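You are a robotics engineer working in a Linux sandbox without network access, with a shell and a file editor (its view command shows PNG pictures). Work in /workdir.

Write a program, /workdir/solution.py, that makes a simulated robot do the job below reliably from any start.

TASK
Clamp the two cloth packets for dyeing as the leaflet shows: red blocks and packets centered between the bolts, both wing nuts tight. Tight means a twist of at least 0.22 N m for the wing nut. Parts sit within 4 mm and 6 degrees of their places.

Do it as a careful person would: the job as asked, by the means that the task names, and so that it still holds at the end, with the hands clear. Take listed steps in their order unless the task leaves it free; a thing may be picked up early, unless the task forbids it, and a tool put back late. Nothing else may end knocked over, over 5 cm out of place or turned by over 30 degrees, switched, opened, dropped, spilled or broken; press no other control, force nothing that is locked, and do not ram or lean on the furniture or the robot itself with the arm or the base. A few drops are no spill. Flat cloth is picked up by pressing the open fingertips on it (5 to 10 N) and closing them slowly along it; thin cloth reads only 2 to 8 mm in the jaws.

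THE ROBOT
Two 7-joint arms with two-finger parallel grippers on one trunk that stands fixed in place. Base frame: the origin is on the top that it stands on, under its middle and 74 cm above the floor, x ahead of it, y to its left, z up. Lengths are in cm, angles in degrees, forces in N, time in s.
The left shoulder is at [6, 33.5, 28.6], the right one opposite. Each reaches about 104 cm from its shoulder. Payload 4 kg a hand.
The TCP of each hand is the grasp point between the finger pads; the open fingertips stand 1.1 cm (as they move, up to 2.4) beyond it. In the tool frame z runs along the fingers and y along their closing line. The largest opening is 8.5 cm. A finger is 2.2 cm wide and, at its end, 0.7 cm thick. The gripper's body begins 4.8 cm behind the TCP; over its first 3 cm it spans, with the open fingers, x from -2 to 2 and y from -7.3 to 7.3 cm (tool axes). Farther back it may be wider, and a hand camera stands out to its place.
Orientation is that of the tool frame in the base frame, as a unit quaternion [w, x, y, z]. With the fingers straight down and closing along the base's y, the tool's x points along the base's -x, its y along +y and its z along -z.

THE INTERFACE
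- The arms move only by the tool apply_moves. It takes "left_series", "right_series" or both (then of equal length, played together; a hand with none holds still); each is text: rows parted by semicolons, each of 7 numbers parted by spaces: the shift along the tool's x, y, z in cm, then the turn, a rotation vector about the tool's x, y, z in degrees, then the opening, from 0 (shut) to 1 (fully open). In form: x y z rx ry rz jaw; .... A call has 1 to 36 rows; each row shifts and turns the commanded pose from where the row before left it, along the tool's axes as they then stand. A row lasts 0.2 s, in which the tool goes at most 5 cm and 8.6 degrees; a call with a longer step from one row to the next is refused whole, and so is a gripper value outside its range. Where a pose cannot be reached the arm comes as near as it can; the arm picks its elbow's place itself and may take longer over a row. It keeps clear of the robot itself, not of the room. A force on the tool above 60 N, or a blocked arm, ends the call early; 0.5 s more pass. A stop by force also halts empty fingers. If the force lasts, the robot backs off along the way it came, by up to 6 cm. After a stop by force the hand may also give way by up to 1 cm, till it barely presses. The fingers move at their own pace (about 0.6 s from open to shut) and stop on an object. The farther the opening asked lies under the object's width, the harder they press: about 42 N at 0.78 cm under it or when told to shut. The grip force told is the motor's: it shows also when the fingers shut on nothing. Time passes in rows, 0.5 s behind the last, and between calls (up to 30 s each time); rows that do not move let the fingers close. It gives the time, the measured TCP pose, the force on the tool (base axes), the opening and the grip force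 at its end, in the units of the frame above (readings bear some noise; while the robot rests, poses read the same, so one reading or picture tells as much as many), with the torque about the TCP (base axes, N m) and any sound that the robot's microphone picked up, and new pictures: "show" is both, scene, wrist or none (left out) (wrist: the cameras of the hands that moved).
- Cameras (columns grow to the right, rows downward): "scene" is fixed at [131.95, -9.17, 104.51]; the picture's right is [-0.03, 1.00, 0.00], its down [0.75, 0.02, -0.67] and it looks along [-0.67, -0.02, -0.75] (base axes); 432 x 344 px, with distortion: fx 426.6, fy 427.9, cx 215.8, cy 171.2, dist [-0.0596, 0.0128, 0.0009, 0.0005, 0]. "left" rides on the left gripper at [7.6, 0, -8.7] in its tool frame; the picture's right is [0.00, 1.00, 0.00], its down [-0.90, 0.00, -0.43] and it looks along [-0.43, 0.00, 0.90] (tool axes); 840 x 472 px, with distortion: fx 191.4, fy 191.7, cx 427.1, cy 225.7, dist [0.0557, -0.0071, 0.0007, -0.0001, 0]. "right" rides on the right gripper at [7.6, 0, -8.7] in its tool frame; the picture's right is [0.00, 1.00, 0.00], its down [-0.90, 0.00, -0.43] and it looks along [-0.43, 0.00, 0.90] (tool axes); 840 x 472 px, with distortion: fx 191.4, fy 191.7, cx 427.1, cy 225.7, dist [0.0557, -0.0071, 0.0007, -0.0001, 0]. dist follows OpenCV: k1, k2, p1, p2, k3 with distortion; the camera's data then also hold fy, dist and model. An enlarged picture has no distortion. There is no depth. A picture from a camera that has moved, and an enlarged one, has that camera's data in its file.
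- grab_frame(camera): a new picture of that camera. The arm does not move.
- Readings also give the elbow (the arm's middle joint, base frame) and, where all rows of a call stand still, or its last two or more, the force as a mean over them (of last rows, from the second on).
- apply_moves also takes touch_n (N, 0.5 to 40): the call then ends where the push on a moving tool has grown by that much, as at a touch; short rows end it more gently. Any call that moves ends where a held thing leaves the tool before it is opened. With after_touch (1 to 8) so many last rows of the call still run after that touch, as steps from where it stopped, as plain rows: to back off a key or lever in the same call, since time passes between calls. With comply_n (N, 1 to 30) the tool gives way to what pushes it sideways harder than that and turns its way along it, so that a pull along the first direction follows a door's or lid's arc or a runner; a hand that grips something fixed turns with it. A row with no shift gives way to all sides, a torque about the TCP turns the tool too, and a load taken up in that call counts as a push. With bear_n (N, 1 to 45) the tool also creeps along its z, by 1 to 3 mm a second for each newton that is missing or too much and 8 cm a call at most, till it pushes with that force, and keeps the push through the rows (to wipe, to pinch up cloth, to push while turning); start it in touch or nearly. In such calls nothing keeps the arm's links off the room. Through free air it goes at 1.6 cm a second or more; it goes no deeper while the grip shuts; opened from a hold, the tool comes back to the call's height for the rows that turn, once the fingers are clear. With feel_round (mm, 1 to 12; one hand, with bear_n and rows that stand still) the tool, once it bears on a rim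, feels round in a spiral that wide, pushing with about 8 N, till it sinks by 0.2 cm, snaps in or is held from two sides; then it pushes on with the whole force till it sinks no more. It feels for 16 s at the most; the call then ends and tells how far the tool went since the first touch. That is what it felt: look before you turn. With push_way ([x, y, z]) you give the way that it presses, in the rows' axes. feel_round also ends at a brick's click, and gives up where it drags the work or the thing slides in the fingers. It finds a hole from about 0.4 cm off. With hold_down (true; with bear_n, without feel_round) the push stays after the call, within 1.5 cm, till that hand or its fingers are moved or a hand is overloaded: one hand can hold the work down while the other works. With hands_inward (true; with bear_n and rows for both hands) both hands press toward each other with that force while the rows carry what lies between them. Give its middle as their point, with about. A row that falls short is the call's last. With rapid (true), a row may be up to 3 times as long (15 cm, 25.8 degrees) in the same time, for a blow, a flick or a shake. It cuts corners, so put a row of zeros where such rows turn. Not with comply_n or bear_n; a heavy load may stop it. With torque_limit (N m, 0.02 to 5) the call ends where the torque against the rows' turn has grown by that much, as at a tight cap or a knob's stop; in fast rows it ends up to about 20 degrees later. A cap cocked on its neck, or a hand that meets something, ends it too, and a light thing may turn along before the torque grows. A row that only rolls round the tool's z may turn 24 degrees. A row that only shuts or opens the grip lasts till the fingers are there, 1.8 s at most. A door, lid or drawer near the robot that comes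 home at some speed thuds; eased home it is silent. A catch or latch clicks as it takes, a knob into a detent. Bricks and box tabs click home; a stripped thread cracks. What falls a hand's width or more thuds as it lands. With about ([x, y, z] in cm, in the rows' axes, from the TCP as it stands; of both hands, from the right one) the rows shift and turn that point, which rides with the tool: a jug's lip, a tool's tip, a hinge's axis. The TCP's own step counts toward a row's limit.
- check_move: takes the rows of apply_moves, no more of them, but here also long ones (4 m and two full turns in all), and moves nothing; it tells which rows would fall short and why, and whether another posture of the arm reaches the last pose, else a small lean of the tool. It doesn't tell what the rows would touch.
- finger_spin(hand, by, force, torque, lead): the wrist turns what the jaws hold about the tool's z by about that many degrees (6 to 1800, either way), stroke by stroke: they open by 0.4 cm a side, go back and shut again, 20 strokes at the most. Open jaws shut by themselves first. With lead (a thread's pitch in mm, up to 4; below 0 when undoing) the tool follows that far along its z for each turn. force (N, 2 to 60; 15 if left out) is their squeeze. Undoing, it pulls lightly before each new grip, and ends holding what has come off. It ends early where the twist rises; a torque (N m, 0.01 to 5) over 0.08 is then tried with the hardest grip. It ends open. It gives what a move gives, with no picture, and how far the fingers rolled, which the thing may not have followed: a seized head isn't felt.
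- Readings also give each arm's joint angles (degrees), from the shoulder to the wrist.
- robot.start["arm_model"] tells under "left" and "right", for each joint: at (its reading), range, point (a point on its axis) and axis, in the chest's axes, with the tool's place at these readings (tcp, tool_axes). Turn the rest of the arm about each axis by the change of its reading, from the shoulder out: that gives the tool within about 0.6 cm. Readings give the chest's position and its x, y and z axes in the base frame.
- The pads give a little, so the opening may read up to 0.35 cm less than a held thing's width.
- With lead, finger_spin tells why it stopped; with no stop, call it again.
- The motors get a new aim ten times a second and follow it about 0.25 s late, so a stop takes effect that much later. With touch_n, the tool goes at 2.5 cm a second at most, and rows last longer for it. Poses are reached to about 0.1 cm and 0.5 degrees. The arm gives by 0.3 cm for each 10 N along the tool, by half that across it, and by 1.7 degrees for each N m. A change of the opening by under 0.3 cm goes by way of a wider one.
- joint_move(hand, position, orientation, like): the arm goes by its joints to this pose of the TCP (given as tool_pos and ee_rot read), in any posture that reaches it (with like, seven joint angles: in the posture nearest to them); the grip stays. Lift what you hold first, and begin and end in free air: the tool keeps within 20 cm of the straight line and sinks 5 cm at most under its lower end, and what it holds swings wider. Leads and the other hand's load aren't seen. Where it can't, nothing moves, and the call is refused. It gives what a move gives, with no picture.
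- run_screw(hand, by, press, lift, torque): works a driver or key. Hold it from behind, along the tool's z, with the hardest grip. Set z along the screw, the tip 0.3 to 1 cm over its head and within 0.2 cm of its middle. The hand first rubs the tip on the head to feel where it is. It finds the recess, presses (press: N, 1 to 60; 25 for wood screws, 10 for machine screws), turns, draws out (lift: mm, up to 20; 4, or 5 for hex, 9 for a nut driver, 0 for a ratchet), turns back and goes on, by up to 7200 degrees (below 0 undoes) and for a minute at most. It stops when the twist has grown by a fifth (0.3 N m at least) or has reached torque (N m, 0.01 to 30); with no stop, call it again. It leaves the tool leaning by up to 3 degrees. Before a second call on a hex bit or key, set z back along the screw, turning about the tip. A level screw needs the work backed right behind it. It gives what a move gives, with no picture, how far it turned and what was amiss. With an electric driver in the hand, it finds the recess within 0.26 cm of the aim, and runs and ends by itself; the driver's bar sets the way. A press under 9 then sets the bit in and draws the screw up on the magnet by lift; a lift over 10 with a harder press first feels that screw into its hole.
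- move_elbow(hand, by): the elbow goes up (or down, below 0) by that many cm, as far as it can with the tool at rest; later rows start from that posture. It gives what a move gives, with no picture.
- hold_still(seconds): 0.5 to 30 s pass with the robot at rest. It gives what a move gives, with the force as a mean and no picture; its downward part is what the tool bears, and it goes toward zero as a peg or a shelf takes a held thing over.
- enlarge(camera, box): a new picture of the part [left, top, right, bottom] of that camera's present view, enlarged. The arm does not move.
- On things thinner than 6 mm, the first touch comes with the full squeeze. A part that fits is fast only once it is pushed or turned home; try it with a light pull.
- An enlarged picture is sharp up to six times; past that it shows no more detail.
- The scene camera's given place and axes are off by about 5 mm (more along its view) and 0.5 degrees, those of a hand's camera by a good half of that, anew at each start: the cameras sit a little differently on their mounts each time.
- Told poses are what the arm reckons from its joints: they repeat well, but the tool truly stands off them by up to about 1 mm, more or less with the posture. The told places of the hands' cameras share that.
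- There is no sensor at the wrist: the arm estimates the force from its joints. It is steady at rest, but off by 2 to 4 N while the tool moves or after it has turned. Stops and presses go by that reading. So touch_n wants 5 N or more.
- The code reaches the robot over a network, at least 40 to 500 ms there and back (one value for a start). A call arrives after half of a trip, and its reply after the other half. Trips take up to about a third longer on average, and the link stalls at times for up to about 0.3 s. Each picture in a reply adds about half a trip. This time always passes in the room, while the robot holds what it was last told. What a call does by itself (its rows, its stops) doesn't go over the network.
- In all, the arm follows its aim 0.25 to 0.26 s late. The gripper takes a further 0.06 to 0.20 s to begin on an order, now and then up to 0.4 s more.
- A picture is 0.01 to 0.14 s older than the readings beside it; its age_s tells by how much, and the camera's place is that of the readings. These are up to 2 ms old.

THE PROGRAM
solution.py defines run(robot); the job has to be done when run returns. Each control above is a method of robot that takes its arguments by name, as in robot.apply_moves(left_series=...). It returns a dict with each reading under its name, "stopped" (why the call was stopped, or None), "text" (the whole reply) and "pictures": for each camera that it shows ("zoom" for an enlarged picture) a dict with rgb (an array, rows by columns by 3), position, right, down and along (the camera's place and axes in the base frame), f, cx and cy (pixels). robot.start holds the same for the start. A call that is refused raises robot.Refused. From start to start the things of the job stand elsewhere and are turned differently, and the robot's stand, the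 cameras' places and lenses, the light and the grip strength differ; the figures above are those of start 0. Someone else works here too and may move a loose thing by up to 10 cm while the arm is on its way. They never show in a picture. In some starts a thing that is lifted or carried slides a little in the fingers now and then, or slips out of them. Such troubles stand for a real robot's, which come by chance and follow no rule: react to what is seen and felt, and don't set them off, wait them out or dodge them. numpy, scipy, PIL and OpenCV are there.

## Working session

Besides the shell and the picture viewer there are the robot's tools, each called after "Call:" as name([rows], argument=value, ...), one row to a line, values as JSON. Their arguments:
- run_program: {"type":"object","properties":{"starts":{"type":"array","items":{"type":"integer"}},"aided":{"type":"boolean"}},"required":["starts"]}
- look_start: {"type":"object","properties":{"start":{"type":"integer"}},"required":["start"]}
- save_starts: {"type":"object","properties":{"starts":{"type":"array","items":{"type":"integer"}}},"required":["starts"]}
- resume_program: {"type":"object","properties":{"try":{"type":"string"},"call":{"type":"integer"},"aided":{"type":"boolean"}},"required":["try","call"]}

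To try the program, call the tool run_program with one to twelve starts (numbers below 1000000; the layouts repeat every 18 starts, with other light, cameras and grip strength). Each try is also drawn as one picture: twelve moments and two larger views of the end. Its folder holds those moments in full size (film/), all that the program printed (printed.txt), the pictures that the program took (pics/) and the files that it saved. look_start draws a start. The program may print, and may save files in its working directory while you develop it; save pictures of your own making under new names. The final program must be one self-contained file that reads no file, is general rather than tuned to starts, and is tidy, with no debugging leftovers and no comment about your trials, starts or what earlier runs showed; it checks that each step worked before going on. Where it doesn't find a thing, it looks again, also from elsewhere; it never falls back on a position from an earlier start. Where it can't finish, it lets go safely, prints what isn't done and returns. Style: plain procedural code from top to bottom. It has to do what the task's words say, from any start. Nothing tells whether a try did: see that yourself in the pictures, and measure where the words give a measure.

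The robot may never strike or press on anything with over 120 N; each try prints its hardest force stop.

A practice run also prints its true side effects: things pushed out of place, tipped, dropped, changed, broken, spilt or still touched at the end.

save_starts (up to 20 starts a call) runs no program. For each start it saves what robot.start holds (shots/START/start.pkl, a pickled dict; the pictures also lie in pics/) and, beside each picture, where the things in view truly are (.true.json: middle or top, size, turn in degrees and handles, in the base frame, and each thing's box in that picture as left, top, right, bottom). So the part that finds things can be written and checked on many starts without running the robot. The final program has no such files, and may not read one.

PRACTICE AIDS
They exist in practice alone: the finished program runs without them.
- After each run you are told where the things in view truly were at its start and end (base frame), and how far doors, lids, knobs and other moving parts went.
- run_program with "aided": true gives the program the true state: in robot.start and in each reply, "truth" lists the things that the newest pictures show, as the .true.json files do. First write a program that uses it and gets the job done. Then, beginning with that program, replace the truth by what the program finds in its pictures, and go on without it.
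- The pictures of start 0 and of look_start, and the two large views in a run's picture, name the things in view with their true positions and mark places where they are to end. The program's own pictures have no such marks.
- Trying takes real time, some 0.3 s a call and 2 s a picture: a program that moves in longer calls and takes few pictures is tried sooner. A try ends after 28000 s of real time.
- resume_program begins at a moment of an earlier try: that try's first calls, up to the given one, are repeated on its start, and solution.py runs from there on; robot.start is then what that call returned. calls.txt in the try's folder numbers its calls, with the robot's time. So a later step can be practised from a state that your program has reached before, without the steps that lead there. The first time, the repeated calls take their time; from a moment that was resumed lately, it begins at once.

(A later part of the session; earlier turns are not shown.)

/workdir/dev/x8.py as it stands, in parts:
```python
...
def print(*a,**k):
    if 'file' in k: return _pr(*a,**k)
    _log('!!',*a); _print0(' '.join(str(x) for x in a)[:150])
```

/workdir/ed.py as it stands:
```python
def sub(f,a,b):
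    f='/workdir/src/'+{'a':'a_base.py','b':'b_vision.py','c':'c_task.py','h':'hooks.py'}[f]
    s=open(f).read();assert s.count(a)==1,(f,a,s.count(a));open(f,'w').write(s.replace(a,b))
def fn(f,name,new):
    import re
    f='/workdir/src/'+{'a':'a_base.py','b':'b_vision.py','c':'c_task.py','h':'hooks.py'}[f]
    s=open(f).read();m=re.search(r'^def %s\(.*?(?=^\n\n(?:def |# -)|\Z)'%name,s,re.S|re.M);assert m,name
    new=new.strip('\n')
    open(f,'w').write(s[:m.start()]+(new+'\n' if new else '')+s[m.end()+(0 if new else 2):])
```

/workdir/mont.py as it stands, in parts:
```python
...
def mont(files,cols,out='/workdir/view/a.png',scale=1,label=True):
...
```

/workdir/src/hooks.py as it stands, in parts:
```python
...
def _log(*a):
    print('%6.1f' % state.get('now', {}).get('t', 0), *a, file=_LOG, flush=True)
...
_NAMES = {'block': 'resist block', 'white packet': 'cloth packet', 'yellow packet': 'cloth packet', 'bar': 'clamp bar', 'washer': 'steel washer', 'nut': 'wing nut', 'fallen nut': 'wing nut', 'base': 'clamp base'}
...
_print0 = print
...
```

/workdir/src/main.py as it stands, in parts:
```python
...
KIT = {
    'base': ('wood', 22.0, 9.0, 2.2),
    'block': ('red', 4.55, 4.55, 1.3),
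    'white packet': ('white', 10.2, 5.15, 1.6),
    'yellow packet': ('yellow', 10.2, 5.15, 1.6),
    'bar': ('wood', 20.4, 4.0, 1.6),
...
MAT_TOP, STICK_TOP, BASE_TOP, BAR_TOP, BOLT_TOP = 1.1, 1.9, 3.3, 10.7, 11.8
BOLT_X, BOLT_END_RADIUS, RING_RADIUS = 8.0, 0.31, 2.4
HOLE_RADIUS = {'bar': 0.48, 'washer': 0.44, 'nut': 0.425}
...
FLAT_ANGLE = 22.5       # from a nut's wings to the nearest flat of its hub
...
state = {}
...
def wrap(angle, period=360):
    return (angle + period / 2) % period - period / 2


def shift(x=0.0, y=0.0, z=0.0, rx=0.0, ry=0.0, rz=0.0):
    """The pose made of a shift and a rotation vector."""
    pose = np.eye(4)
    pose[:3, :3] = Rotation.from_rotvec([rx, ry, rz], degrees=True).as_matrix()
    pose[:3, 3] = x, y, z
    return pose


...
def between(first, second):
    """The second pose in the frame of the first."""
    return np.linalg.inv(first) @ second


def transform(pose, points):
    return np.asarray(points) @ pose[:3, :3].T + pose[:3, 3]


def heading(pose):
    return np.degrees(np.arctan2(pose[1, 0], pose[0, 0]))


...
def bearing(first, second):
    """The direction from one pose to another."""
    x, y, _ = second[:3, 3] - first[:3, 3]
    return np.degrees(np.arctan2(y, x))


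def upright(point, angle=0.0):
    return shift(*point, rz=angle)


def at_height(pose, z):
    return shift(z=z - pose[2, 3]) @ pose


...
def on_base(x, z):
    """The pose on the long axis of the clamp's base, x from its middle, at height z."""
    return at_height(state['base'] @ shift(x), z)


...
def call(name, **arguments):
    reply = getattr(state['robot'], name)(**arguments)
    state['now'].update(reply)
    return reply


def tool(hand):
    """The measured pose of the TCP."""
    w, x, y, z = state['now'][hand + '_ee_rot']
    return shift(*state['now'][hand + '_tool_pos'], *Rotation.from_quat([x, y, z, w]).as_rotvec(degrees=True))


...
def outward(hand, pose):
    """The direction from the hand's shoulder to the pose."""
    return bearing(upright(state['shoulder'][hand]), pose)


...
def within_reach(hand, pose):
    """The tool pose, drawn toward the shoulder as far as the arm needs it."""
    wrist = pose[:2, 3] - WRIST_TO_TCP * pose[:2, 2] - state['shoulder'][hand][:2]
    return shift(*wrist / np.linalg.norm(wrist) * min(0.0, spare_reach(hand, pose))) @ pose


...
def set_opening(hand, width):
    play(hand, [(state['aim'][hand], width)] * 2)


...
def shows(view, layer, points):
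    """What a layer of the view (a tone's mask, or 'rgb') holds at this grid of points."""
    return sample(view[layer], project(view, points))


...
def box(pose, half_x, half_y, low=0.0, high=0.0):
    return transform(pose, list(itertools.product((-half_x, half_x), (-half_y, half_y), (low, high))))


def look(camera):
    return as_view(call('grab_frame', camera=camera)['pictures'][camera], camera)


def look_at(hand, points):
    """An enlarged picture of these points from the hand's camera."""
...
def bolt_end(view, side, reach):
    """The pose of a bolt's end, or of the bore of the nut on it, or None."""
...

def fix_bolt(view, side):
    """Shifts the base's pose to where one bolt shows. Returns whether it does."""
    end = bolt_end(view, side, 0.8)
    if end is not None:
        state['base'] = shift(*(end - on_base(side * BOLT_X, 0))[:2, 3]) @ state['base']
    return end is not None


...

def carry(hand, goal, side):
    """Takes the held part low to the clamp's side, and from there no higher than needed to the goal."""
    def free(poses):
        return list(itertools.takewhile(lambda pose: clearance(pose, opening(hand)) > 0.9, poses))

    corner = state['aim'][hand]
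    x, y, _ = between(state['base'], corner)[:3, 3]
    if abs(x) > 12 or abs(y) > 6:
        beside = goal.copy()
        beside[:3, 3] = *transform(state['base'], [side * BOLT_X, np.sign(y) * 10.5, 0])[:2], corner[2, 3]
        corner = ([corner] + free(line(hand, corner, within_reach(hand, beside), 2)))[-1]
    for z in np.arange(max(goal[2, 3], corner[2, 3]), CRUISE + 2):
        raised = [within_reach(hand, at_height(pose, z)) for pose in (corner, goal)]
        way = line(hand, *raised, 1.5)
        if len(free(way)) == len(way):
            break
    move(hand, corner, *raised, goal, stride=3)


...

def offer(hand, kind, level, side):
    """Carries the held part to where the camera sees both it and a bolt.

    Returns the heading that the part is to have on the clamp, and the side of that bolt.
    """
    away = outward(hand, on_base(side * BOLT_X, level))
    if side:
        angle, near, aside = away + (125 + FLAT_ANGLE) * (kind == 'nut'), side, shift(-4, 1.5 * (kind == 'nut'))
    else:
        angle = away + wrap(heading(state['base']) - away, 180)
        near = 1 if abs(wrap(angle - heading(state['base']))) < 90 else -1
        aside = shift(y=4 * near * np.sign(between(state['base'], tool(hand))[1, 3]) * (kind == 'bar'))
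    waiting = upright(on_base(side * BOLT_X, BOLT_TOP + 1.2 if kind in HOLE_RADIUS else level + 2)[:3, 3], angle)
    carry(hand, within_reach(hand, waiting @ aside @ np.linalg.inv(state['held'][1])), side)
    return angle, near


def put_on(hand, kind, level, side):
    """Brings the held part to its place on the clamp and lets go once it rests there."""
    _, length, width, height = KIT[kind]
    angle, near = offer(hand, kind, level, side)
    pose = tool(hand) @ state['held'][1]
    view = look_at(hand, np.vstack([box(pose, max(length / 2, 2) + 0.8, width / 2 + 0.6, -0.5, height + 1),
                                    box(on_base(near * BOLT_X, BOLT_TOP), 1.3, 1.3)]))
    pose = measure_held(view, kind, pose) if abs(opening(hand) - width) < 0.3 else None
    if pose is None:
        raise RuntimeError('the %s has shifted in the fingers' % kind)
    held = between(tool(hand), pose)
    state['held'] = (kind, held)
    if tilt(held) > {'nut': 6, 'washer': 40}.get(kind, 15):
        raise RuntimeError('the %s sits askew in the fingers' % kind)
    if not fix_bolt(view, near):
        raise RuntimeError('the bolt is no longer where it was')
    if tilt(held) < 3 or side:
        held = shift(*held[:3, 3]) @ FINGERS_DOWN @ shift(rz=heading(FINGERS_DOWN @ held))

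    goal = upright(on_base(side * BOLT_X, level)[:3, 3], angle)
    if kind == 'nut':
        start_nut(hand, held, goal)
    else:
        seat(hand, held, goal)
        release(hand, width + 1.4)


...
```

```bash
cd /workdir && cat mont.py | head -20; ls runs/050_start731/pics/*.png | awk -F/ '{print $NF}' | tr '\n' ' '; python3 -c "
from mont import mont
d='runs/050_start731/pics/'
mont([d+x for x in ['157_zoom.png','159_zoom.png','167_zoom.png','172_zoom.png','174_zoom.png','176_left.png']],2,scale=0.75)
"; ls -t *.png /tmp/*.png 2>/dev/null | head -3
```

```text
import sys,glob,numpy as np
from PIL import Image,ImageDraw
def mont(files,cols,out='/workdir/view/a.png',scale=1,label=True):
    a=[Image.open(f).convert('RGB') if isinstance(f,str) else Image.fromarray(f) for f in files]
    a=[i.resize((int(i.width*scale),int(i.height*scale)),Image.LANCZOS) if scale!=1 else i for i in a]
    w=max(i.width for i in a);h=max(i.height for i in a);rows=-(-len(a)//cols)
    M=Image.new('RGB',(w*cols,h*rows));D=ImageDraw.Draw(M)
    for k,i in enumerate(a):
        M.paste(i,(k%cols*w,k//cols*h))
        if label and isinstance(files[k],str): D.text((k%cols*w+2,k//cols*h+2),files[k].replace('runs/','')[-40:],fill=(255,255,0))
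    M.save(out)
if __name__=='__main__':
    mont(sys.argv[3:],int(sys.argv[1]),scale=float(sys.argv[2]))
000_left.png 000_right.png 000_scene.png 005_scene.png 008_zoom.png 010_zoom.png 014_zoom.png 018_zoom.png 021_zoom.png 023_zoom.png 026_right.png 027_right.png 029_zoom.png 032_zoom.png 040_zoom.png 047_zoom.png 048_right.png 051_zoom.png 053_zoom.png 061_zoom.png 068_zoom.png 069_right.png 072_zoom.png 074_zoom.png 082_zoom.png 088_zoom.png 089_right.png 092_zoom.png 094_zoom.png 101_zoom.png 107_zoom.png 108_right.png 109_scene.png 111_zoom.png 113_zoom.png 116_zoom.png 123_zoom.png 133_zoom.png 134_right.png 137_zoom.png 139_zoom.png 146_zoom.png 152_zoom.png 153_right.png 154_scene.png 157_zoom.png 159_zoom.png 167_zoom.png 172_zoom.png 174_zoom.png 176_left.png 178_zoom.png 180_zoom.png 181_scene.png 183_zoom.png 185_zoom.png 187_left.png 189_zoom.png 191_zoom.png 194_left.png 196_zoom.png 198_zoom.png 201_right.png 204_zoom.png 206_zoom.png 208_right.png 210_zoom.png 212_zoom.png 214_right.png 218_zoom.png 
```

```bash
cd /workdir && python3 - <<'E'
import glob
calls=[l.split() for l in open('runs/050_start731/calls.txt')]
pc=[c for c in calls if c[-1] in('enlarge','grab_frame')]
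F=[f for f in sorted(glob.glob('runs/050_start731/pics/*.png')) if '/000_' not in f]
print(len(pc),len(F))
for c,f in list(zip(pc,F))[34:]: print(c,f.split('/')[-1])
E
python3 -c "
from mont import mont
d='runs/050_start731/pics/'
mont([d+x for x in ['157_zoom.png','159_zoom.png','167_zoom.png','172_zoom.png','174_zoom.png','176_left.png']],2,scale=0.75)
"
```

```text
67 67
['106', '213.7', 's', 'enlarge'] 133_zoom.png
['107', '214.2', 's', 'grab_frame'] 134_right.png
['109', '218.0', 's', 'enlarge'] 137_zoom.png
['111', '221.6', 's', 'enlarge'] 139_zoom.png
['117', '232.7', 's', 'enlarge'] 146_zoom.png
['123', '244.2', 's', 'enlarge'] 152_zoom.png
['124', '244.6', 's', 'grab_frame'] 153_right.png
['125', '245.5', 's', 'grab_frame'] 154_scene.png
['128', '254.2', 's', 'enlarge'] 157_zoom.png
['130', '256.6', 's', 'enlarge'] 159_zoom.png
['137', '270.5', 's', 'enlarge'] 167_zoom.png
['141', '275.1', 's', 'enlarge'] 172_zoom.png
['143', '278.6', 's', 'enlarge'] 174_zoom.png
['145', '280.0', 's', 'grab_frame'] 176_left.png
['147', '285.0', 's', 'enlarge'] 178_zoom.png
['149', '287.0', 's', 'enlarge'] 180_zoom.png
['150', '287.4', 's', 'grab_frame'] 181_scene.png
['152', '290.4', 's', 'enlarge'] 183_zoom.png
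['154', '292.5', 's', 'enlarge'] 185_zoom.png
['156', '295.3', 's', 'grab_frame'] 187_left.png
['158', '299.0', 's', 'enlarge'] 189_zoom.png
['160', '301.1', 's', 'enlarge'] 191_zoom.png
['162', '304.1', 's', 'grab_frame'] 194_left.png
['164', '308.1', 's', 'enlarge'] 196_zoom.png
['166', '310.3', 's', 'enlarge'] 198_zoom.png
['169', '316.9', 's', 'grab_frame'] 201_right.png
['171', '320.6', 's', 'enlarge'] 204_zoom.png
['173', '324.1', 's', 'enlarge'] 206_zoom.png
['175', '326.3', 's', 'grab_frame'] 208_right.png
['177', '330.2', 's', 'enlarge'] 210_zoom.png
['179', '332.4', 's', 'enlarge'] 212_zoom.png
['181', '336.3', 's', 'grab_frame'] 214_right.png
['184', '344.4', 's', 'enlarge'] 218_zoom.png
```

View /workdir/view/a.png

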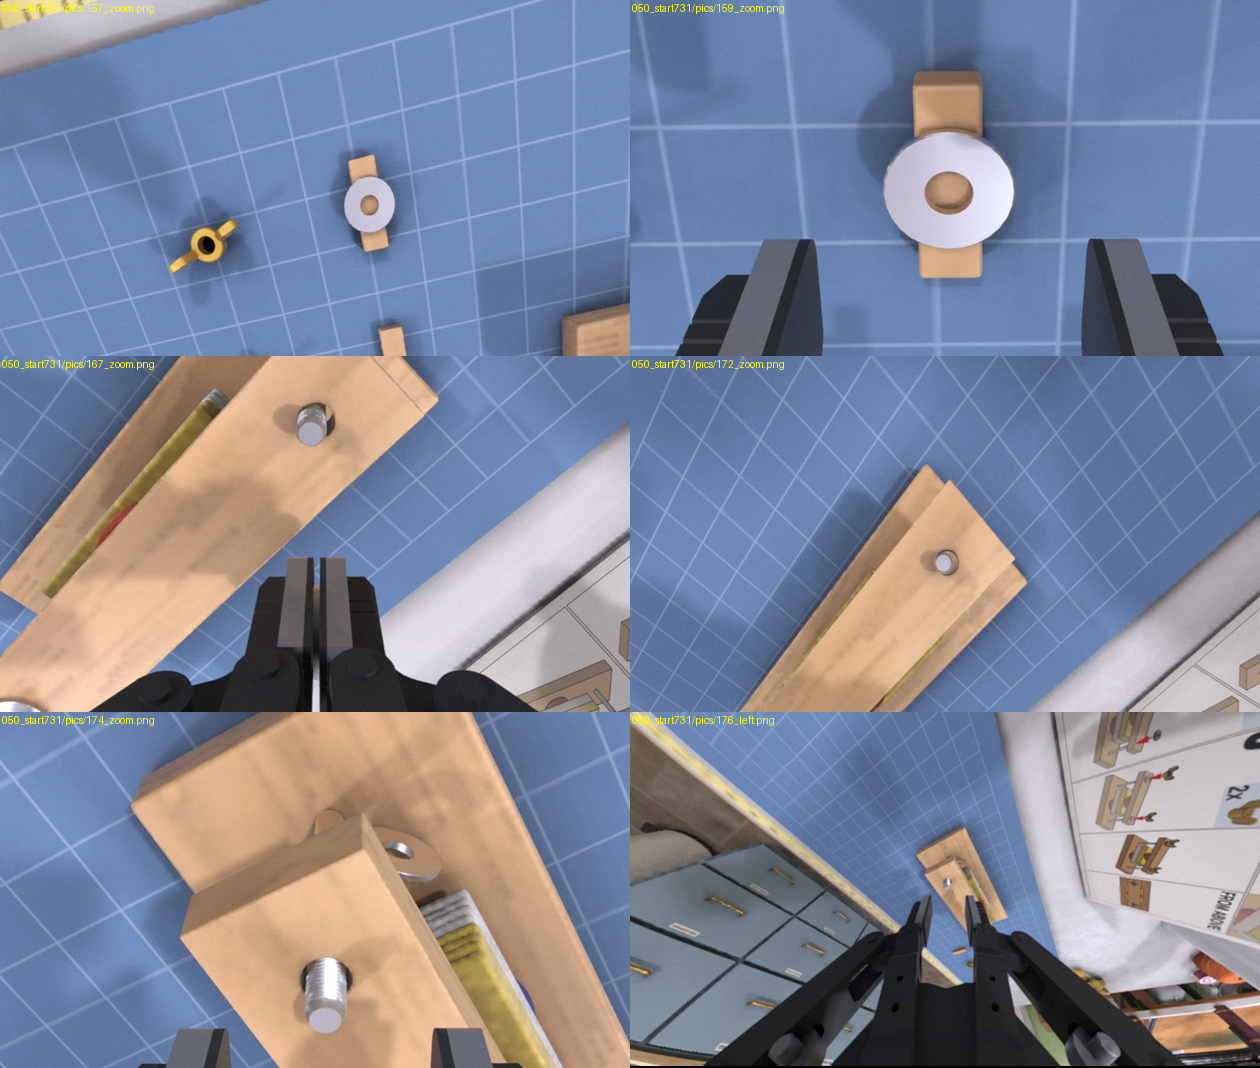

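```bash
cd /workdir; ls runs | wc -l; grep -E "left the tool|shifted in the fingers|askew in the fingers|Gave up" runs/0{2,3,4,5}*/printed.txt | cut -c1-190; cat dev/x6.py; cat src/hooks.py; cat build.sh; cat ed.py
```

```text
156
runs/021_start2/printed.txt:688 Gave up: row 2 steps farther than a row can; nothing moved. Not done: tightening the nuts.
runs/021_start3/printed.txt:649 Gave up: row 2 steps farther than a row can; nothing moved. Not done: tightening the nuts.
runs/021_start6/printed.txt:638 Gave up: the fingers did not close well on a nut. Not done: tightening the nuts.
runs/025_start369/printed.txt:308 Trying again: the nut has shifted in the fingers
runs/025_start370/printed.txt:188 Trying again: a move was stopped: stopped in row 9 (right hand): the held thing left the tool; the commanded pose is now the
runs/025_start371/printed.txt:472 Trying again: a move was stopped: stopped in row 2 (left hand): the held thing left the tool; the commanded pose is now the 
runs/025_start371/printed.txt:692 Gave up: the nut could not be put in its place. Not done: nut, tightening the nuts.
runs/025_start374/printed.txt:655 Gave up: the nut could not be put in its place. Not done: nut, tightening the nuts.
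runs/030_start371/printed.txt:600 Trying again: a move was stopped: stopped in row 2 (left hand): the held thing left the tool; the commanded pose is now the 
runs/032_start371/printed.txt:506 Trying again: a move was stopped: stopped in row 4 (left hand): the held thing left the tool; the commanded pose is now the 
runs/032_start371/printed.txt:527 Trying again: a move was stopped: stopped in row 2 (left hand): the held thing left the tool; the commanded pose is now the 
runs/034_start411/printed.txt:190 Trying again: the bar has shifted in the fingers
runs/041_start416/printed.txt:343 Trying again: the nut has shifted in the fingers
runs/041_start416/printed.txt:348 Trying again: a move was stopped: stopped in row 7 (left hand): the held thing left the tool; the commanded pose is now the 
runs/041_start416/printed.txt:380 Trying again: a move was stopped: stopped in row 6 (left hand): the held thing left the tool; the commanded pose is now the 
runs/042_start416/printed.txt:5 0 FAIL a move was stopped: stopped in row 4 (left hand): the held thing left the tool; 
runs/043_start504/printed.txt:Trying again: a move was stopped: stopped in row 3 (left hand): the held thing left the tool; the commanded pose is now the measured one
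runs/043_start515/printed.txt:Trying again: a move was stopped: stopped in row 8 (right hand): the held thing left the tool; the commanded pose is now the measured one
runs/043_start515/printed.txt:Gave up: the yellow packet could not be put in its place. Not done: yellow packet, block, bar, washer, washer, nut, nut, tightening the nuts.
runs/044_start515/printed.txt:629 Gave up: the washer could not be put in its place. Not done: washer, nut, nut, tightening the nuts.
runs/045_start600/printed.txt:Gave up: the yellow packet could not be put in its place. No
runs/045_start601/printed.txt:Gave up: no yellow packet is to be found. Not done: yellow p
runs/045_start602/printed.txt:Gave up: no washer is to be found. Not done: washer, washer,
runs/045_start603/printed.txt:Gave up: the washer could not be put in its place. Not done:
runs/045_start604/printed.txt:Gave up: no washer is to be found. Not done: washer, washer,
runs/045_start605/printed.txt:Gave up: no washer is to be found. Not done: washer, nut, nu
runs/045_start606/printed.txt:Gave up: no washer is to be found. Not done: washer, washer,
runs/045_start607/printed.txt:Gave up: no washer is to be found. Not done: washer, nut, nu
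runs/046_start600/printed.txt:Gave up: no way is found to put the yellow packet in its pla
runs/046_start602/printed.txt:Gave up: no bar is to be found. Not done: bar, washer, washe
runs/046_start603/printed.txt:Gave up: no way is found to put the bar in its place. Not do
runs/046_start606/printed.txt:Gave up: no washer is to be found. Not done: washer, nut, nu
runs/046_start607/printed.txt:Gave up: no washer is to be found. Not done: washer, nut, nu
runs/047_start602/printed.txt:286 Gave up: no bar is to be found. Not done: bar, washer, washer, nut, nut, tightening the nuts.
runs/047_start603/printed.txt:130 Gave up: ok. Not done: bar, washer, washer, nut, nut, tightening the nuts.
runs/047_start620/printed.txt:307 Gave up: ok. Not done: bar, washer, washer, nut, nut, tightening the nuts.
runs/047_start638/printed.txt:199 Gave up: ok. Not done: bar, washer, washer, nut, nut, tightening the nuts.
runs/047_start656/printed.txt:123 Gave up: ok. Not done: bar, washer, washer, nut, nut, tightening the nuts.
runs/048_start602/printed.txt:125 Gave up: ok. Not done: bar, washer, washer, nut, nut, tightening the nuts.
runs/048_start620/printed.txt:116 Gave up: ok. Not done: bar, washer, washer, nut, nut, tightening the nuts.
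runs/048_start638/printed.txt:96 Gave up: ok. Not done: bar, washer, washer, nut, nut, tightening the nuts.
runs/048_start656/printed.txt:135 Gave up: ok. Not done: bar, washer, washer, nut, nut, tightening the nuts.
runs/048_start674/printed.txt:92 Gave up: ok. Not done: bar, washer, washer, nut, nut, tightening the nuts.
runs/049_start604/printed.txt:Gave up: ok block(0.0 0.0 z3.9) acket(0.0 0.0 z5.4) acket(0.1 -0.2 z7.0) block(0.1 -0.1 z8.4). Not done: washer, washer, nut, nut, tightening the nuts
runs/049_start607/printed.txt:Gave up: ok block(0.2 -0.1 z3.9) acket(0.1 -0.1 z5.4) acket(0.1 0.0 z7.0) block(0.3 -0.0 z8.4). Not done: washer, washer, nut, nut, tightening the nut
runs/050_start727/printed.txt:Trying again: a move was stopped: stopped in row 3 (left hand): the held thing left the tool; the commanded pose is now the measured one
runs/050_start731/printed.txt:Trying again: the washer has shifted in the fingers
runs/050_start731/printed.txt:Gave up: no washer is to be found. Not done: washer, nut, nut, tightening the nuts.
import random as _r
def truth(kind, near):
    T=[t for t in state['now']['truth'] if t['name']==_NAMES[kind]]
    return min(T, key=lambda t: np.linalg.norm(np.array(t['centre'])-near[:3,3])) if T else None
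def rel(t):
    if t is None: return 'unseen'
    p=transform(np.linalg.inv(at_height(state['base'],0)),t['centre'])
    return '(%.1f %.1f z%.1f y%.0f t%s)'%(*p,wrap(t['yaw']-heading(state['base']),180),t['tilt'])
_pc=push_clear
def push_clear(hand,kind,part):
    a=truth(kind,part); r=_pc(hand,kind,part); look(hand)
    _print0(' push',kind,rel(a),'->',rel(truth(kind,r)),'by %.0f'%apart(r,part))
    return r
_carry=carry
_done=set()
_inst=install
_cur=[None]
def install(step,carried=False):
    if carried: _print0('  recheck',step)
    else: _cur[0]=step
    return _inst(step,carried)
_play=play
def carry(hand,goal,side):
    global play
    if _cur[0] in _done: return _carry(hand,goal,side)
    _done.add(_cur[0]); kind=state['held'][0]
    def cut(h,course,**o):
        global play
        play=_play
        P=[p for p,_ in course]
        near=[i for i,p in enumerate(P) if (np.abs(between(state['base'],p)[:2,3])<[18,11.5]).all()]
        i=_r.choice(near if KIT[kind][1]>3 else range(len(P)))
        _play(h,course[:i+1]); at=tool(h)@state['held'][1]
        set_opening(h,8.5 if KIT[kind][1]>3 else 5); state['held']=None; call('hold_still',seconds=1); look(h)
        p=between(at_height(state['base'],0),at)[:3,3]
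        _print0('DROP %s from (%.1f %.1f %.1f) to'%(kind,*p),rel(truth(kind,at)))
        raise RuntimeError('dropped')
    play=cut
    return _carry(hand,goal,side)
_pr=print
_last=[None]
def print(*a,**k):
    if 'file' in k: return _pr(*a,**k)
    _log('!!',*a)
    s=' '.join(str(x) for x in a).replace('Trying again: the ','  ')[:60]
    if 'dropped' not in s and s!=_last[0]: _print0(s)
    _last[0]=s
def tighten_both(): pass
def run_down(side): pass
_sd=set_down
def set_down(hand):
    _print0('  set down',state['held'][0]); return _sd(hand)


# ======== development hooks (not in the final program)
import pickle as _pk, time as _time, traceback as _tb
_LOG = open('log.txt', 'w')
_REC = []
np.set_printoptions(precision=2, suppress=True, linewidth=200)
def _log(*a):
    print('%6.1f' % state.get('now', {}).get('t', 0), *a, file=_LOG, flush=True)
def _fmt(v):
    if isinstance(v, np.ndarray) and v.shape == (4, 4):
        if v[2, 2] < 0: n = numbers(v @ FINGERS_DOWN); return 'D[%.2f %.2f %.2f|h%.1f t%.1f]' % (*v[:3, 3], heading(v), tilt(v))
        return '[%.2f %.2f %.2f|h%.1f t%.1f]' % (*v[:3, 3], heading(v), tilt(v))
    if isinstance(v, dict): return 'view%s' % v.get('n', '')
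    if isinstance(v, (list, tuple)): return '(' + ' '.join(_fmt(x) for x in v) + ')'
    if isinstance(v, np.ndarray) and v.size > 8: return 'arr'
    if isinstance(v, float): return '%.2f' % v
    return str(v)
_NAMES = {'block': 'resist block', 'white packet': 'cloth packet', 'yellow packet': 'cloth packet', 'bar': 'clamp bar', 'washer': 'steel washer', 'nut': 'wing nut', 'fallen nut': 'wing nut', 'base': 'clamp base'}
def _true(kind, near):
    T = [t for t in state['now'].get('truth') or [] if t['name'] == _NAMES[kind]]
    if not T or near is None: return ''
    t = min(T, key=lambda t: np.linalg.norm(np.array(t['centre']) - near[:3, 3]))
    return 'TRUE %s y%s t%s z%s' % (t['centre'], t['yaw'], t['tilt'], t['foot_top_z'][0])
_N = [0]
_call0 = call
_prev = {}
def call(name, **a):
    r = _call0(name, **a); _N[0] += 1
    for h in HANDS:
        if h + '_series' in a:
            _log('   #%d' % _N[0], h[0], len(a[h + '_series'].split(';')), {k: v for k, v in a.items() if 'series' not in k} or '', _fmt(tool(h)), 'w', r[h + '_grip_width'], 'F', r[h + '_force'], 'Tz', r[h + '_wrist_torque'][2], 'J', ' '.join('%.0f' % j for j in r[h + '_joint angles']), (r['stopped'] or '')[:150],
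                 [l for l in r['text'].split('\n') if not l.startswith(('left', 'right', 'chest', 't:', 'stopped'))] or '')
    if name == 'move_elbow': _log('   #%d ELBOW' % _N[0], a['hand'], _fmt(tool(a['hand'])), r[a['hand'] + '_joint angles'], r[a['hand'] + '_elbow'], r['stopped'], [l for l in r['text'].split('\n') if not l.startswith(('left', 'right', 'chest', 't:', 'stopped'))] or '')
    if name == 'joint_move': _log('   #%d JOINT' % _N[0], a['hand'], _fmt(tool(a['hand'])), r[a['hand'] + '_joint angles'], r['stopped'])
    if r.get('truth'):
        s = sorted((t['name'][-6:], *t['centre'], t.get('yaw'), t.get('tilt')) for t in r['truth'] if t['name'] in _NAMES.values())
        ch = [x for x in s if x not in _prev]
        _prev.update({x: 1 for x in s})
        if ch: _log('        truth', ' '.join('%s(%s %s %s y%s t%s)' % x for x in ch))
    return r
_as_view0 = as_view
def as_view(picture, camera):
    v = _as_view0(picture, camera); v['n'] = _N[0]
    _REC.append(dict(n=_N[0], camera=camera, pic={k: x for k, x in picture.items() if k != 'rgb'}, now={k: x for k, x in state['now'].items() if k not in ('pictures', 'text', 'arm_model')},
                     st=_pk.dumps({k: state[k] for k in ('base', 'mat', 'top', 'nuts', 'washers', 'held', 'mount', 'mat_tone', 'shoulder')})))
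    return v
def _wrap(name):
    f = globals()[name]
    def g(*a, **k):
        t0 = _time.process_time()
        if name in ('install', 'run_down', 'tighten', 'set_down', 'put_on', 'let_go', 'calibrate', 'park'): _log('==', name, _fmt(a))
        r = f(*a, **k)
        x = ''
        if name == 'measure': x = _true(a[1], r if r is not None else a[2])
        if name == 'measure_held': x = 'cm' + ('d ' + str(numbers(between(a[2], r))) if r is not None else '') + ' ' + _true(a[1], a[2])
        if name in ('fix_base', 'fix_bolt', 'calibrate', 'sight_bolt'): x = _fmt(state['base']) + ' ' + _true('base', state['base'])
        if name == 'reach_nut': x = str(state['nuts'])
        if name == 'find_mat': x = _fmt(state['mat'])
        if name == 'calibrate': x += str(numbers(state['mount'][a[0]]))
        if name == 'fit':
            if a[2]: _log('      fit', a[1], 'share %.2f' % r[1])
        elif name == 'find_circle': _log('      circle', _fmt(a[0]), a[2], _fmt(r))
        else: _log(name, _fmt(a), '->', _fmt(r), x, 'c%.1f' % (_time.process_time() - t0))
        return r
    globals()[name] = g
for _n in 'draw_onto_mat measure_height push_clear still_there free_place install run_down tighten set_down stand_up put_on let_go calibrate measure measure_held fix_base fix_bolt find_mat fit find_circle spot plan_grasp pick reach_nut torque hold_base turn_nut find_on_clamp'.split(): _wrap(_n)
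_print0 = print
def print(*a, **k):
    if 'file' not in k: _print0('%.0f' % state['now']['t'], *[str(x)[:110] for x in a]); _log('!!', *a)
    else: _print0(*a, **k)
_run0 = run
def run(robot):
    try: _run0(robot)
    except Exception:
        _log(_tb.format_exc()); _print0(_tb.format_exc()[-400:])
    _pk.dump(_REC, open('rec.pkl', 'wb'))
#!/bin/bash
cd /workdir; cat src/a_base.py src/b_vision.py src/c_task.py > src/main.py
if [ "$1" = dev ]; then cat src/main.py src/hooks.py $2 > solution.py; else cp src/main.py solution.py; fi
python3 -m py_compile solution.py && python3 -m pyflakes src/main.py 2>/dev/null; wc -l solution.py
def sub(f,a,b):
    f='/workdir/src/'+{'a':'a_base.py','b':'b_vision.py','c':'c_task.py','h':'hooks.py'}[f]
    s=open(f).read();assert s.count(a)==1,(f,a,s.count(a));open(f,'w').write(s.replace(a,b))
def fn(f,name,new):
    import re
    f='/workdir/src/'+{'a':'a_base.py','b':'b_vision.py','c':'c_task.py','h':'hooks.py'}[f]
    s=open(f).read();m=re.search(r'^def %s\(.*?(?=^\n\n(?:def |# -)|\Z)'%name,s,re.S|re.M);assert m,name
    new=new.strip('\n')
    open(f,'w').write(s[:m.start()]+(new+'\n' if new else '')+s[m.end()+(0 if new else 2):])
```

```bash
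cd /workdir && cmp solution.py dev/solution_050.py && echo same && grep -h -E "DROP (washer|nut)" runs/04[56]*/printed.txt; ls runs | tail -3
```

```text
same
DROP washer from (8.4 -7.7 13.0) to (10.7 -5.8 z1.2 y48 t180)
DROP washer from (8.0 -10.5 10.3) to (8.1 -10.5 z2.8 y16 t0)
DROP washer from (5.5 3.1 12.9) to (5.3 7.4 z1.2 y70 t0)
DROP washer from (7.9 -10.7 13.1) to (7.9 -10.7 z1.2 y-32 t0)
DROP washer from (-5.2 2.7 13.0) to (-4.9 5.1 z2.1 y-12 t60)
DROP washer from (6.8 3.9 13.0) to (6.7 3.7 z3.4 y18 t0)
DROP washer from (6.7 4.0 12.9) to (6.5 3.6 z3.4 y21 t0)
DROP washer from (17.7 -5.2 4.9) to (17.6 -5.2 z1.2 y7 t0)
DROP washer from (8.8 -11.4 4.9) to (8.8 -11.2 z1.2 y-18 t0)
DROP nut from (20.9 -6.9 4.9) to (22.0 -9.9 z1.8 y62 t120)
DROP nut from (-7.4 -9.7 7.1) to (-7.4 -9.8 z2.2 y12 t0)
DROP washer from (7.9 -10.5 7.5) to (8.0 -10.6 z1.2 y38 t0)
DROP washer from (-7.7 -9.9 7.5) to (-7.6 -9.9 z1.2 y-45 t0)
DROP nut from (11.5 -10.6 4.9) to (11.5 -10.6 z2.2 y-8 t0)
DROP nut from (8.8 -10.5 4.8) to (8.7 -10.5 z2.2 y-5 t0)
DROP washer from (7.9 -10.5 7.6) to (7.8 -10.5 z1.2 y15 t0)
DROP washer from (6.6 4.0 13.1) to (6.6 4.1 z3.4 y47 t0)
DROP washer from (13.0 -7.8 4.8) to (12.8 -7.8 z1.2 y10 t0)
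DROP washer from (11.5 -11.6 5.1) to (11.5 -11.6 z1.2 y-0 t0)
DROP nut from (14.9 -9.0 5.1) to (14.8 -9.1 z2.2 y35 t0)
DROP nut from (22.5 -11.8 5.0) to (22.4 -11.9 z2.2 y25 t0)
050_start729
050_start730
050_start731
```

```bash
cd /workdir && cp -r src dev/src_050 && python3 - <<'E'
from ed import sub, fn
sub('a', '''def shift(x=0.0,''', '''def toward(angle, goal, most):
    """The angle, turned toward the goal by this much at the most."""
    return angle + np.clip(wrap(goal - angle), -most, most)


def shift(x=0.0,''')
sub('c', '''def carry(hand, goal, side):''', '''def carry(hand, goal):''')
sub('c', '''        beside = goal.copy()
        beside[:3, 3] = *transform(state['base'], [side * BOLT_X, np.sign(y) * 10.5, 0])[:2], corner[2, 3]
''', '''        beside, along = goal.copy(), between(state['base'], goal)[0, 3]
        beside[:3, 3] = *transform(state['base'], [along, np.sign(y) * 10.5, 0])[:2], corner[2, 3]
''')
fn('c', 'offer', '''
def offer(hand, kind, level, side):
    """Carries the held part to where the camera sees both it and a bolt.

    A washer or a nut waits off the base, where the fingers could not get at one that has fallen.
    Returns the heading that the part is to have on the clamp, and the side of that bolt.
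    """
    place = on_base(side * BOLT_X, BOLT_TOP + 1.2 if kind in HOLE_RADIUS else level + 2)
    away = outward(hand, place)
    if side:
        inward = bearing(place, state['base'])
        facing = toward(away + 125, inward, 20) if kind == 'nut' else toward(away, inward, 100)
        angle, near = facing + FLAT_ANGLE * (kind == 'nut'), side
        waiting = upright(place[:3, 3], toward(facing, inward, 40)) @ shift(-7)
    else:
        angle = away + wrap(heading(state['base']) - away, 180)
        near = 1 if abs(wrap(angle - heading(state['base']))) < 90 else -1
        waiting = place @ shift(y=4 * np.sign(between(state['base'], tool(hand))[1, 3]) * (kind == 'bar'))
    carry(hand, within_reach(hand, upright(waiting[:3, 3], angle) @ np.linalg.inv(state['held'][1])))
    return angle, near
''')
sub('c', '''    view = look_at(hand, np.vstack([box(pose, max(length / 2, 2) + 0.8, width / 2 + 0.6, -0.5, height + 1),
                                    box(on_base(near * BOLT_X, BOLT_TOP), 1.3, 1.3)]))
''', '''    view = look_at(hand, box(pose, max(length / 2, 2) + 1.2, width / 2 + 1, -0.5, height + 1))
''')
sub('c', '''    if not fix_bolt(view, near):
''', '''    if not fix_bolt(hand, near):
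''')
fn('c', 'fix_bolt', '') if 'def fix_bolt' in open('src/c_task.py').read() else None
E
grep -n "fix_bolt" src/*.py | grep -v main.py; grep -n "def fix_base" src/*.py
```

```text
src/c_task.py:553:    if not fix_bolt(hand, near):
src/hooks.py:57:        if name in ('fix_base', 'fix_bolt', 'calibrate', 'sight_bolt'): x = _fmt(state['base']) + ' ' + _true('base', state['base'])
src/hooks.py:67:for _n in 'draw_onto_mat measure_height push_clear still_there free_place install run_down tighten set_down stand_up put_on let_go calibrate measure measure_held fix_base fix_bolt find_mat fit find_circle spot plan_grasp pick reach_nut torque hold_base turn_nut find_on_clamp'.split(): _wrap(_n)
src/c_task.py:61:def fix_base(view, reach=0.8):
src/main.py:685:def fix_base(view, reach=0.8):
```

```bash
cd /workdir && python3 - <<'E'
from ed import sub, fn
sub('c', '''def fix_base(view, reach=0.8):''', '''def fix_bolt(hand, side):
    """Shifts the base's pose to where one bolt shows. Returns whether it does."""
    end = bolt_end(look_at(hand, box(on_base(side * BOLT_X, BOLT_TOP), 2.5, 2.5)), side, 0.8)
    if end is not None:
        state['base'] = shift(*(end - on_base(side * BOLT_X, 0))[:2, 3]) @ state['base']
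    return end is not None


def fix_base(view, reach=0.8):''')
E
diff <(cat dev/src_050/{a_base,b_vision,c_task}.py) <(cat src/{a_base,b_vision,c_task}.py)
cat > dev/x9.py <<'E'
import random as _r
def truth(kind, near):
    T=[t for t in state['now']['truth'] if t['name']==_NAMES[kind]]
    return min(T, key=lambda t: np.linalg.norm(np.array(t['centre'])-near[:3,3])) if T else None
def rel(t):
    if t is None: return 'unseen'
    p=transform(np.linalg.inv(at_height(state['base'],0)),t['centre'])
    return '(%.1f %.1f z%.1f y%.0f t%s)'%(*p,wrap(t['yaw']-heading(state['base']),180),t['tilt'])
_carry=carry
_done=set()
_inst=install
_cur=[None]
def install(step,carried=False):
    if not carried: _cur[0]=step
    return _inst(step,carried)
_play=play
def carry(hand,goal):
    global play
    kind=state['held'][0]
    if _cur[0] in _done or KIT[kind][1]>3: return _carry(hand,goal)
    _done.add(_cur[0])
    def cut(h,course,**o):
        global play
        play=_play
        i=_r.choice(list(range(max(0,len(course)-8),len(course)))+[len(course)-1]*8)
        _play(h,course[:i+1]); at=tool(h)@state['held'][1]
        set_opening(h,5); state['held']=None; call('hold_still',seconds=1); look(h)
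        p=between(at_height(state['base'],0),at)[:3,3]
        _print0('DROP %s from (%.1f %.1f %.1f) to'%(kind,*p),rel(truth(kind,at)))
        raise RuntimeError('dropped')
    play=cut
    return _carry(hand,goal)
_pr=print
_last=[None]
def print(*a,**k):
    if 'file' in k: return _pr(*a,**k)
    _log('!!',*a)
    s=' '.join(str(x) for x in a).replace('Trying again: the ','  ')[:60]
    if 'dropped' not in s and s!=_last[0]: _print0(s)
    _last[0]=s
def tighten_both(): pass
def run_down(side): pass
E
./build.sh dev dev/x9.py
```

```text
65a66,70
> def toward(angle, goal, most):
>     """The angle, turned toward the goal by this much at the most."""
>     return angle + np.clip(wrap(goal - angle), -most, most)
> 
> 
677c682
< def fix_bolt(view, side):
---
> def fix_bolt(hand, side):
679c684
<     end = bolt_end(view, side, 0.8)
---
>     end = bolt_end(look_at(hand, box(on_base(side * BOLT_X, BOLT_TOP), 2.5, 2.5)), side, 0.8)
1110c1115
< def carry(hand, goal, side):
---
> def carry(hand, goal):
1118,1119c1123,1124
<         beside = goal.copy()
<         beside[:3, 3] = *transform(state['base'], [side * BOLT_X, np.sign(y) * 10.5, 0])[:2], corner[2, 3]
---
>         beside, along = goal.copy(), between(state['base'], goal)[0, 3]
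>         beside[:3, 3] = *transform(state['base'], [along, np.sign(y) * 10.5, 0])[:2], corner[2, 3]
1145a1151
>     A washer or a nut waits off the base, where the fingers could not get at one that has fallen.
1148c1154,1155
<     away = outward(hand, on_base(side * BOLT_X, level))
---
>     place = on_base(side * BOLT_X, BOLT_TOP + 1.2 if kind in HOLE_RADIUS else level + 2)
>     away = outward(hand, place)
1150c1157,1160
<         angle, near, aside = away + (125 + FLAT_ANGLE) * (kind == 'nut'), side, shift(-4, 1.5 * (kind == 'nut'))
---
>         inward = bearing(place, state['base'])
>         facing = toward(away + 125, inward, 20) if kind == 'nut' else toward(away, inward, 100)
>         angle, near = facing + FLAT_ANGLE * (kind == 'nut'), side
>         waiting = upright(place[:3, 3], toward(facing, inward, 40)) @ shift(-7)
1154,1156c1164,1165
<         aside = shift(y=4 * near * np.sign(between(state['base'], tool(hand))[1, 3]) * (kind == 'bar'))
<     waiting = upright(on_base(side * BOLT_X, BOLT_TOP + 1.2 if kind in HOLE_RADIUS else level + 2)[:3, 3], angle)
<     carry(hand, within_reach(hand, waiting @ aside @ np.linalg.inv(state['held'][1])), side)
---
>         waiting = place @ shift(y=4 * np.sign(between(state['base'], tool(hand))[1, 3]) * (kind == 'bar'))
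>     carry(hand, within_reach(hand, upright(waiting[:3, 3], angle) @ np.linalg.inv(state['held'][1])))
1165,1166c1174
<     view = look_at(hand, np.vstack([box(pose, max(length / 2, 2) + 0.8, width / 2 + 0.6, -0.5, height + 1),
<                                     box(on_base(near * BOLT_X, BOLT_TOP), 1.3, 1.3)]))
---
>     view = look_at(hand, box(pose, max(length / 2, 2) + 1.2, width / 2 + 1, -0.5, height + 1))
1174c1182
<     if not fix_bolt(view, near):
---
>     if not fix_bolt(hand, near):
1594 solution.py
```

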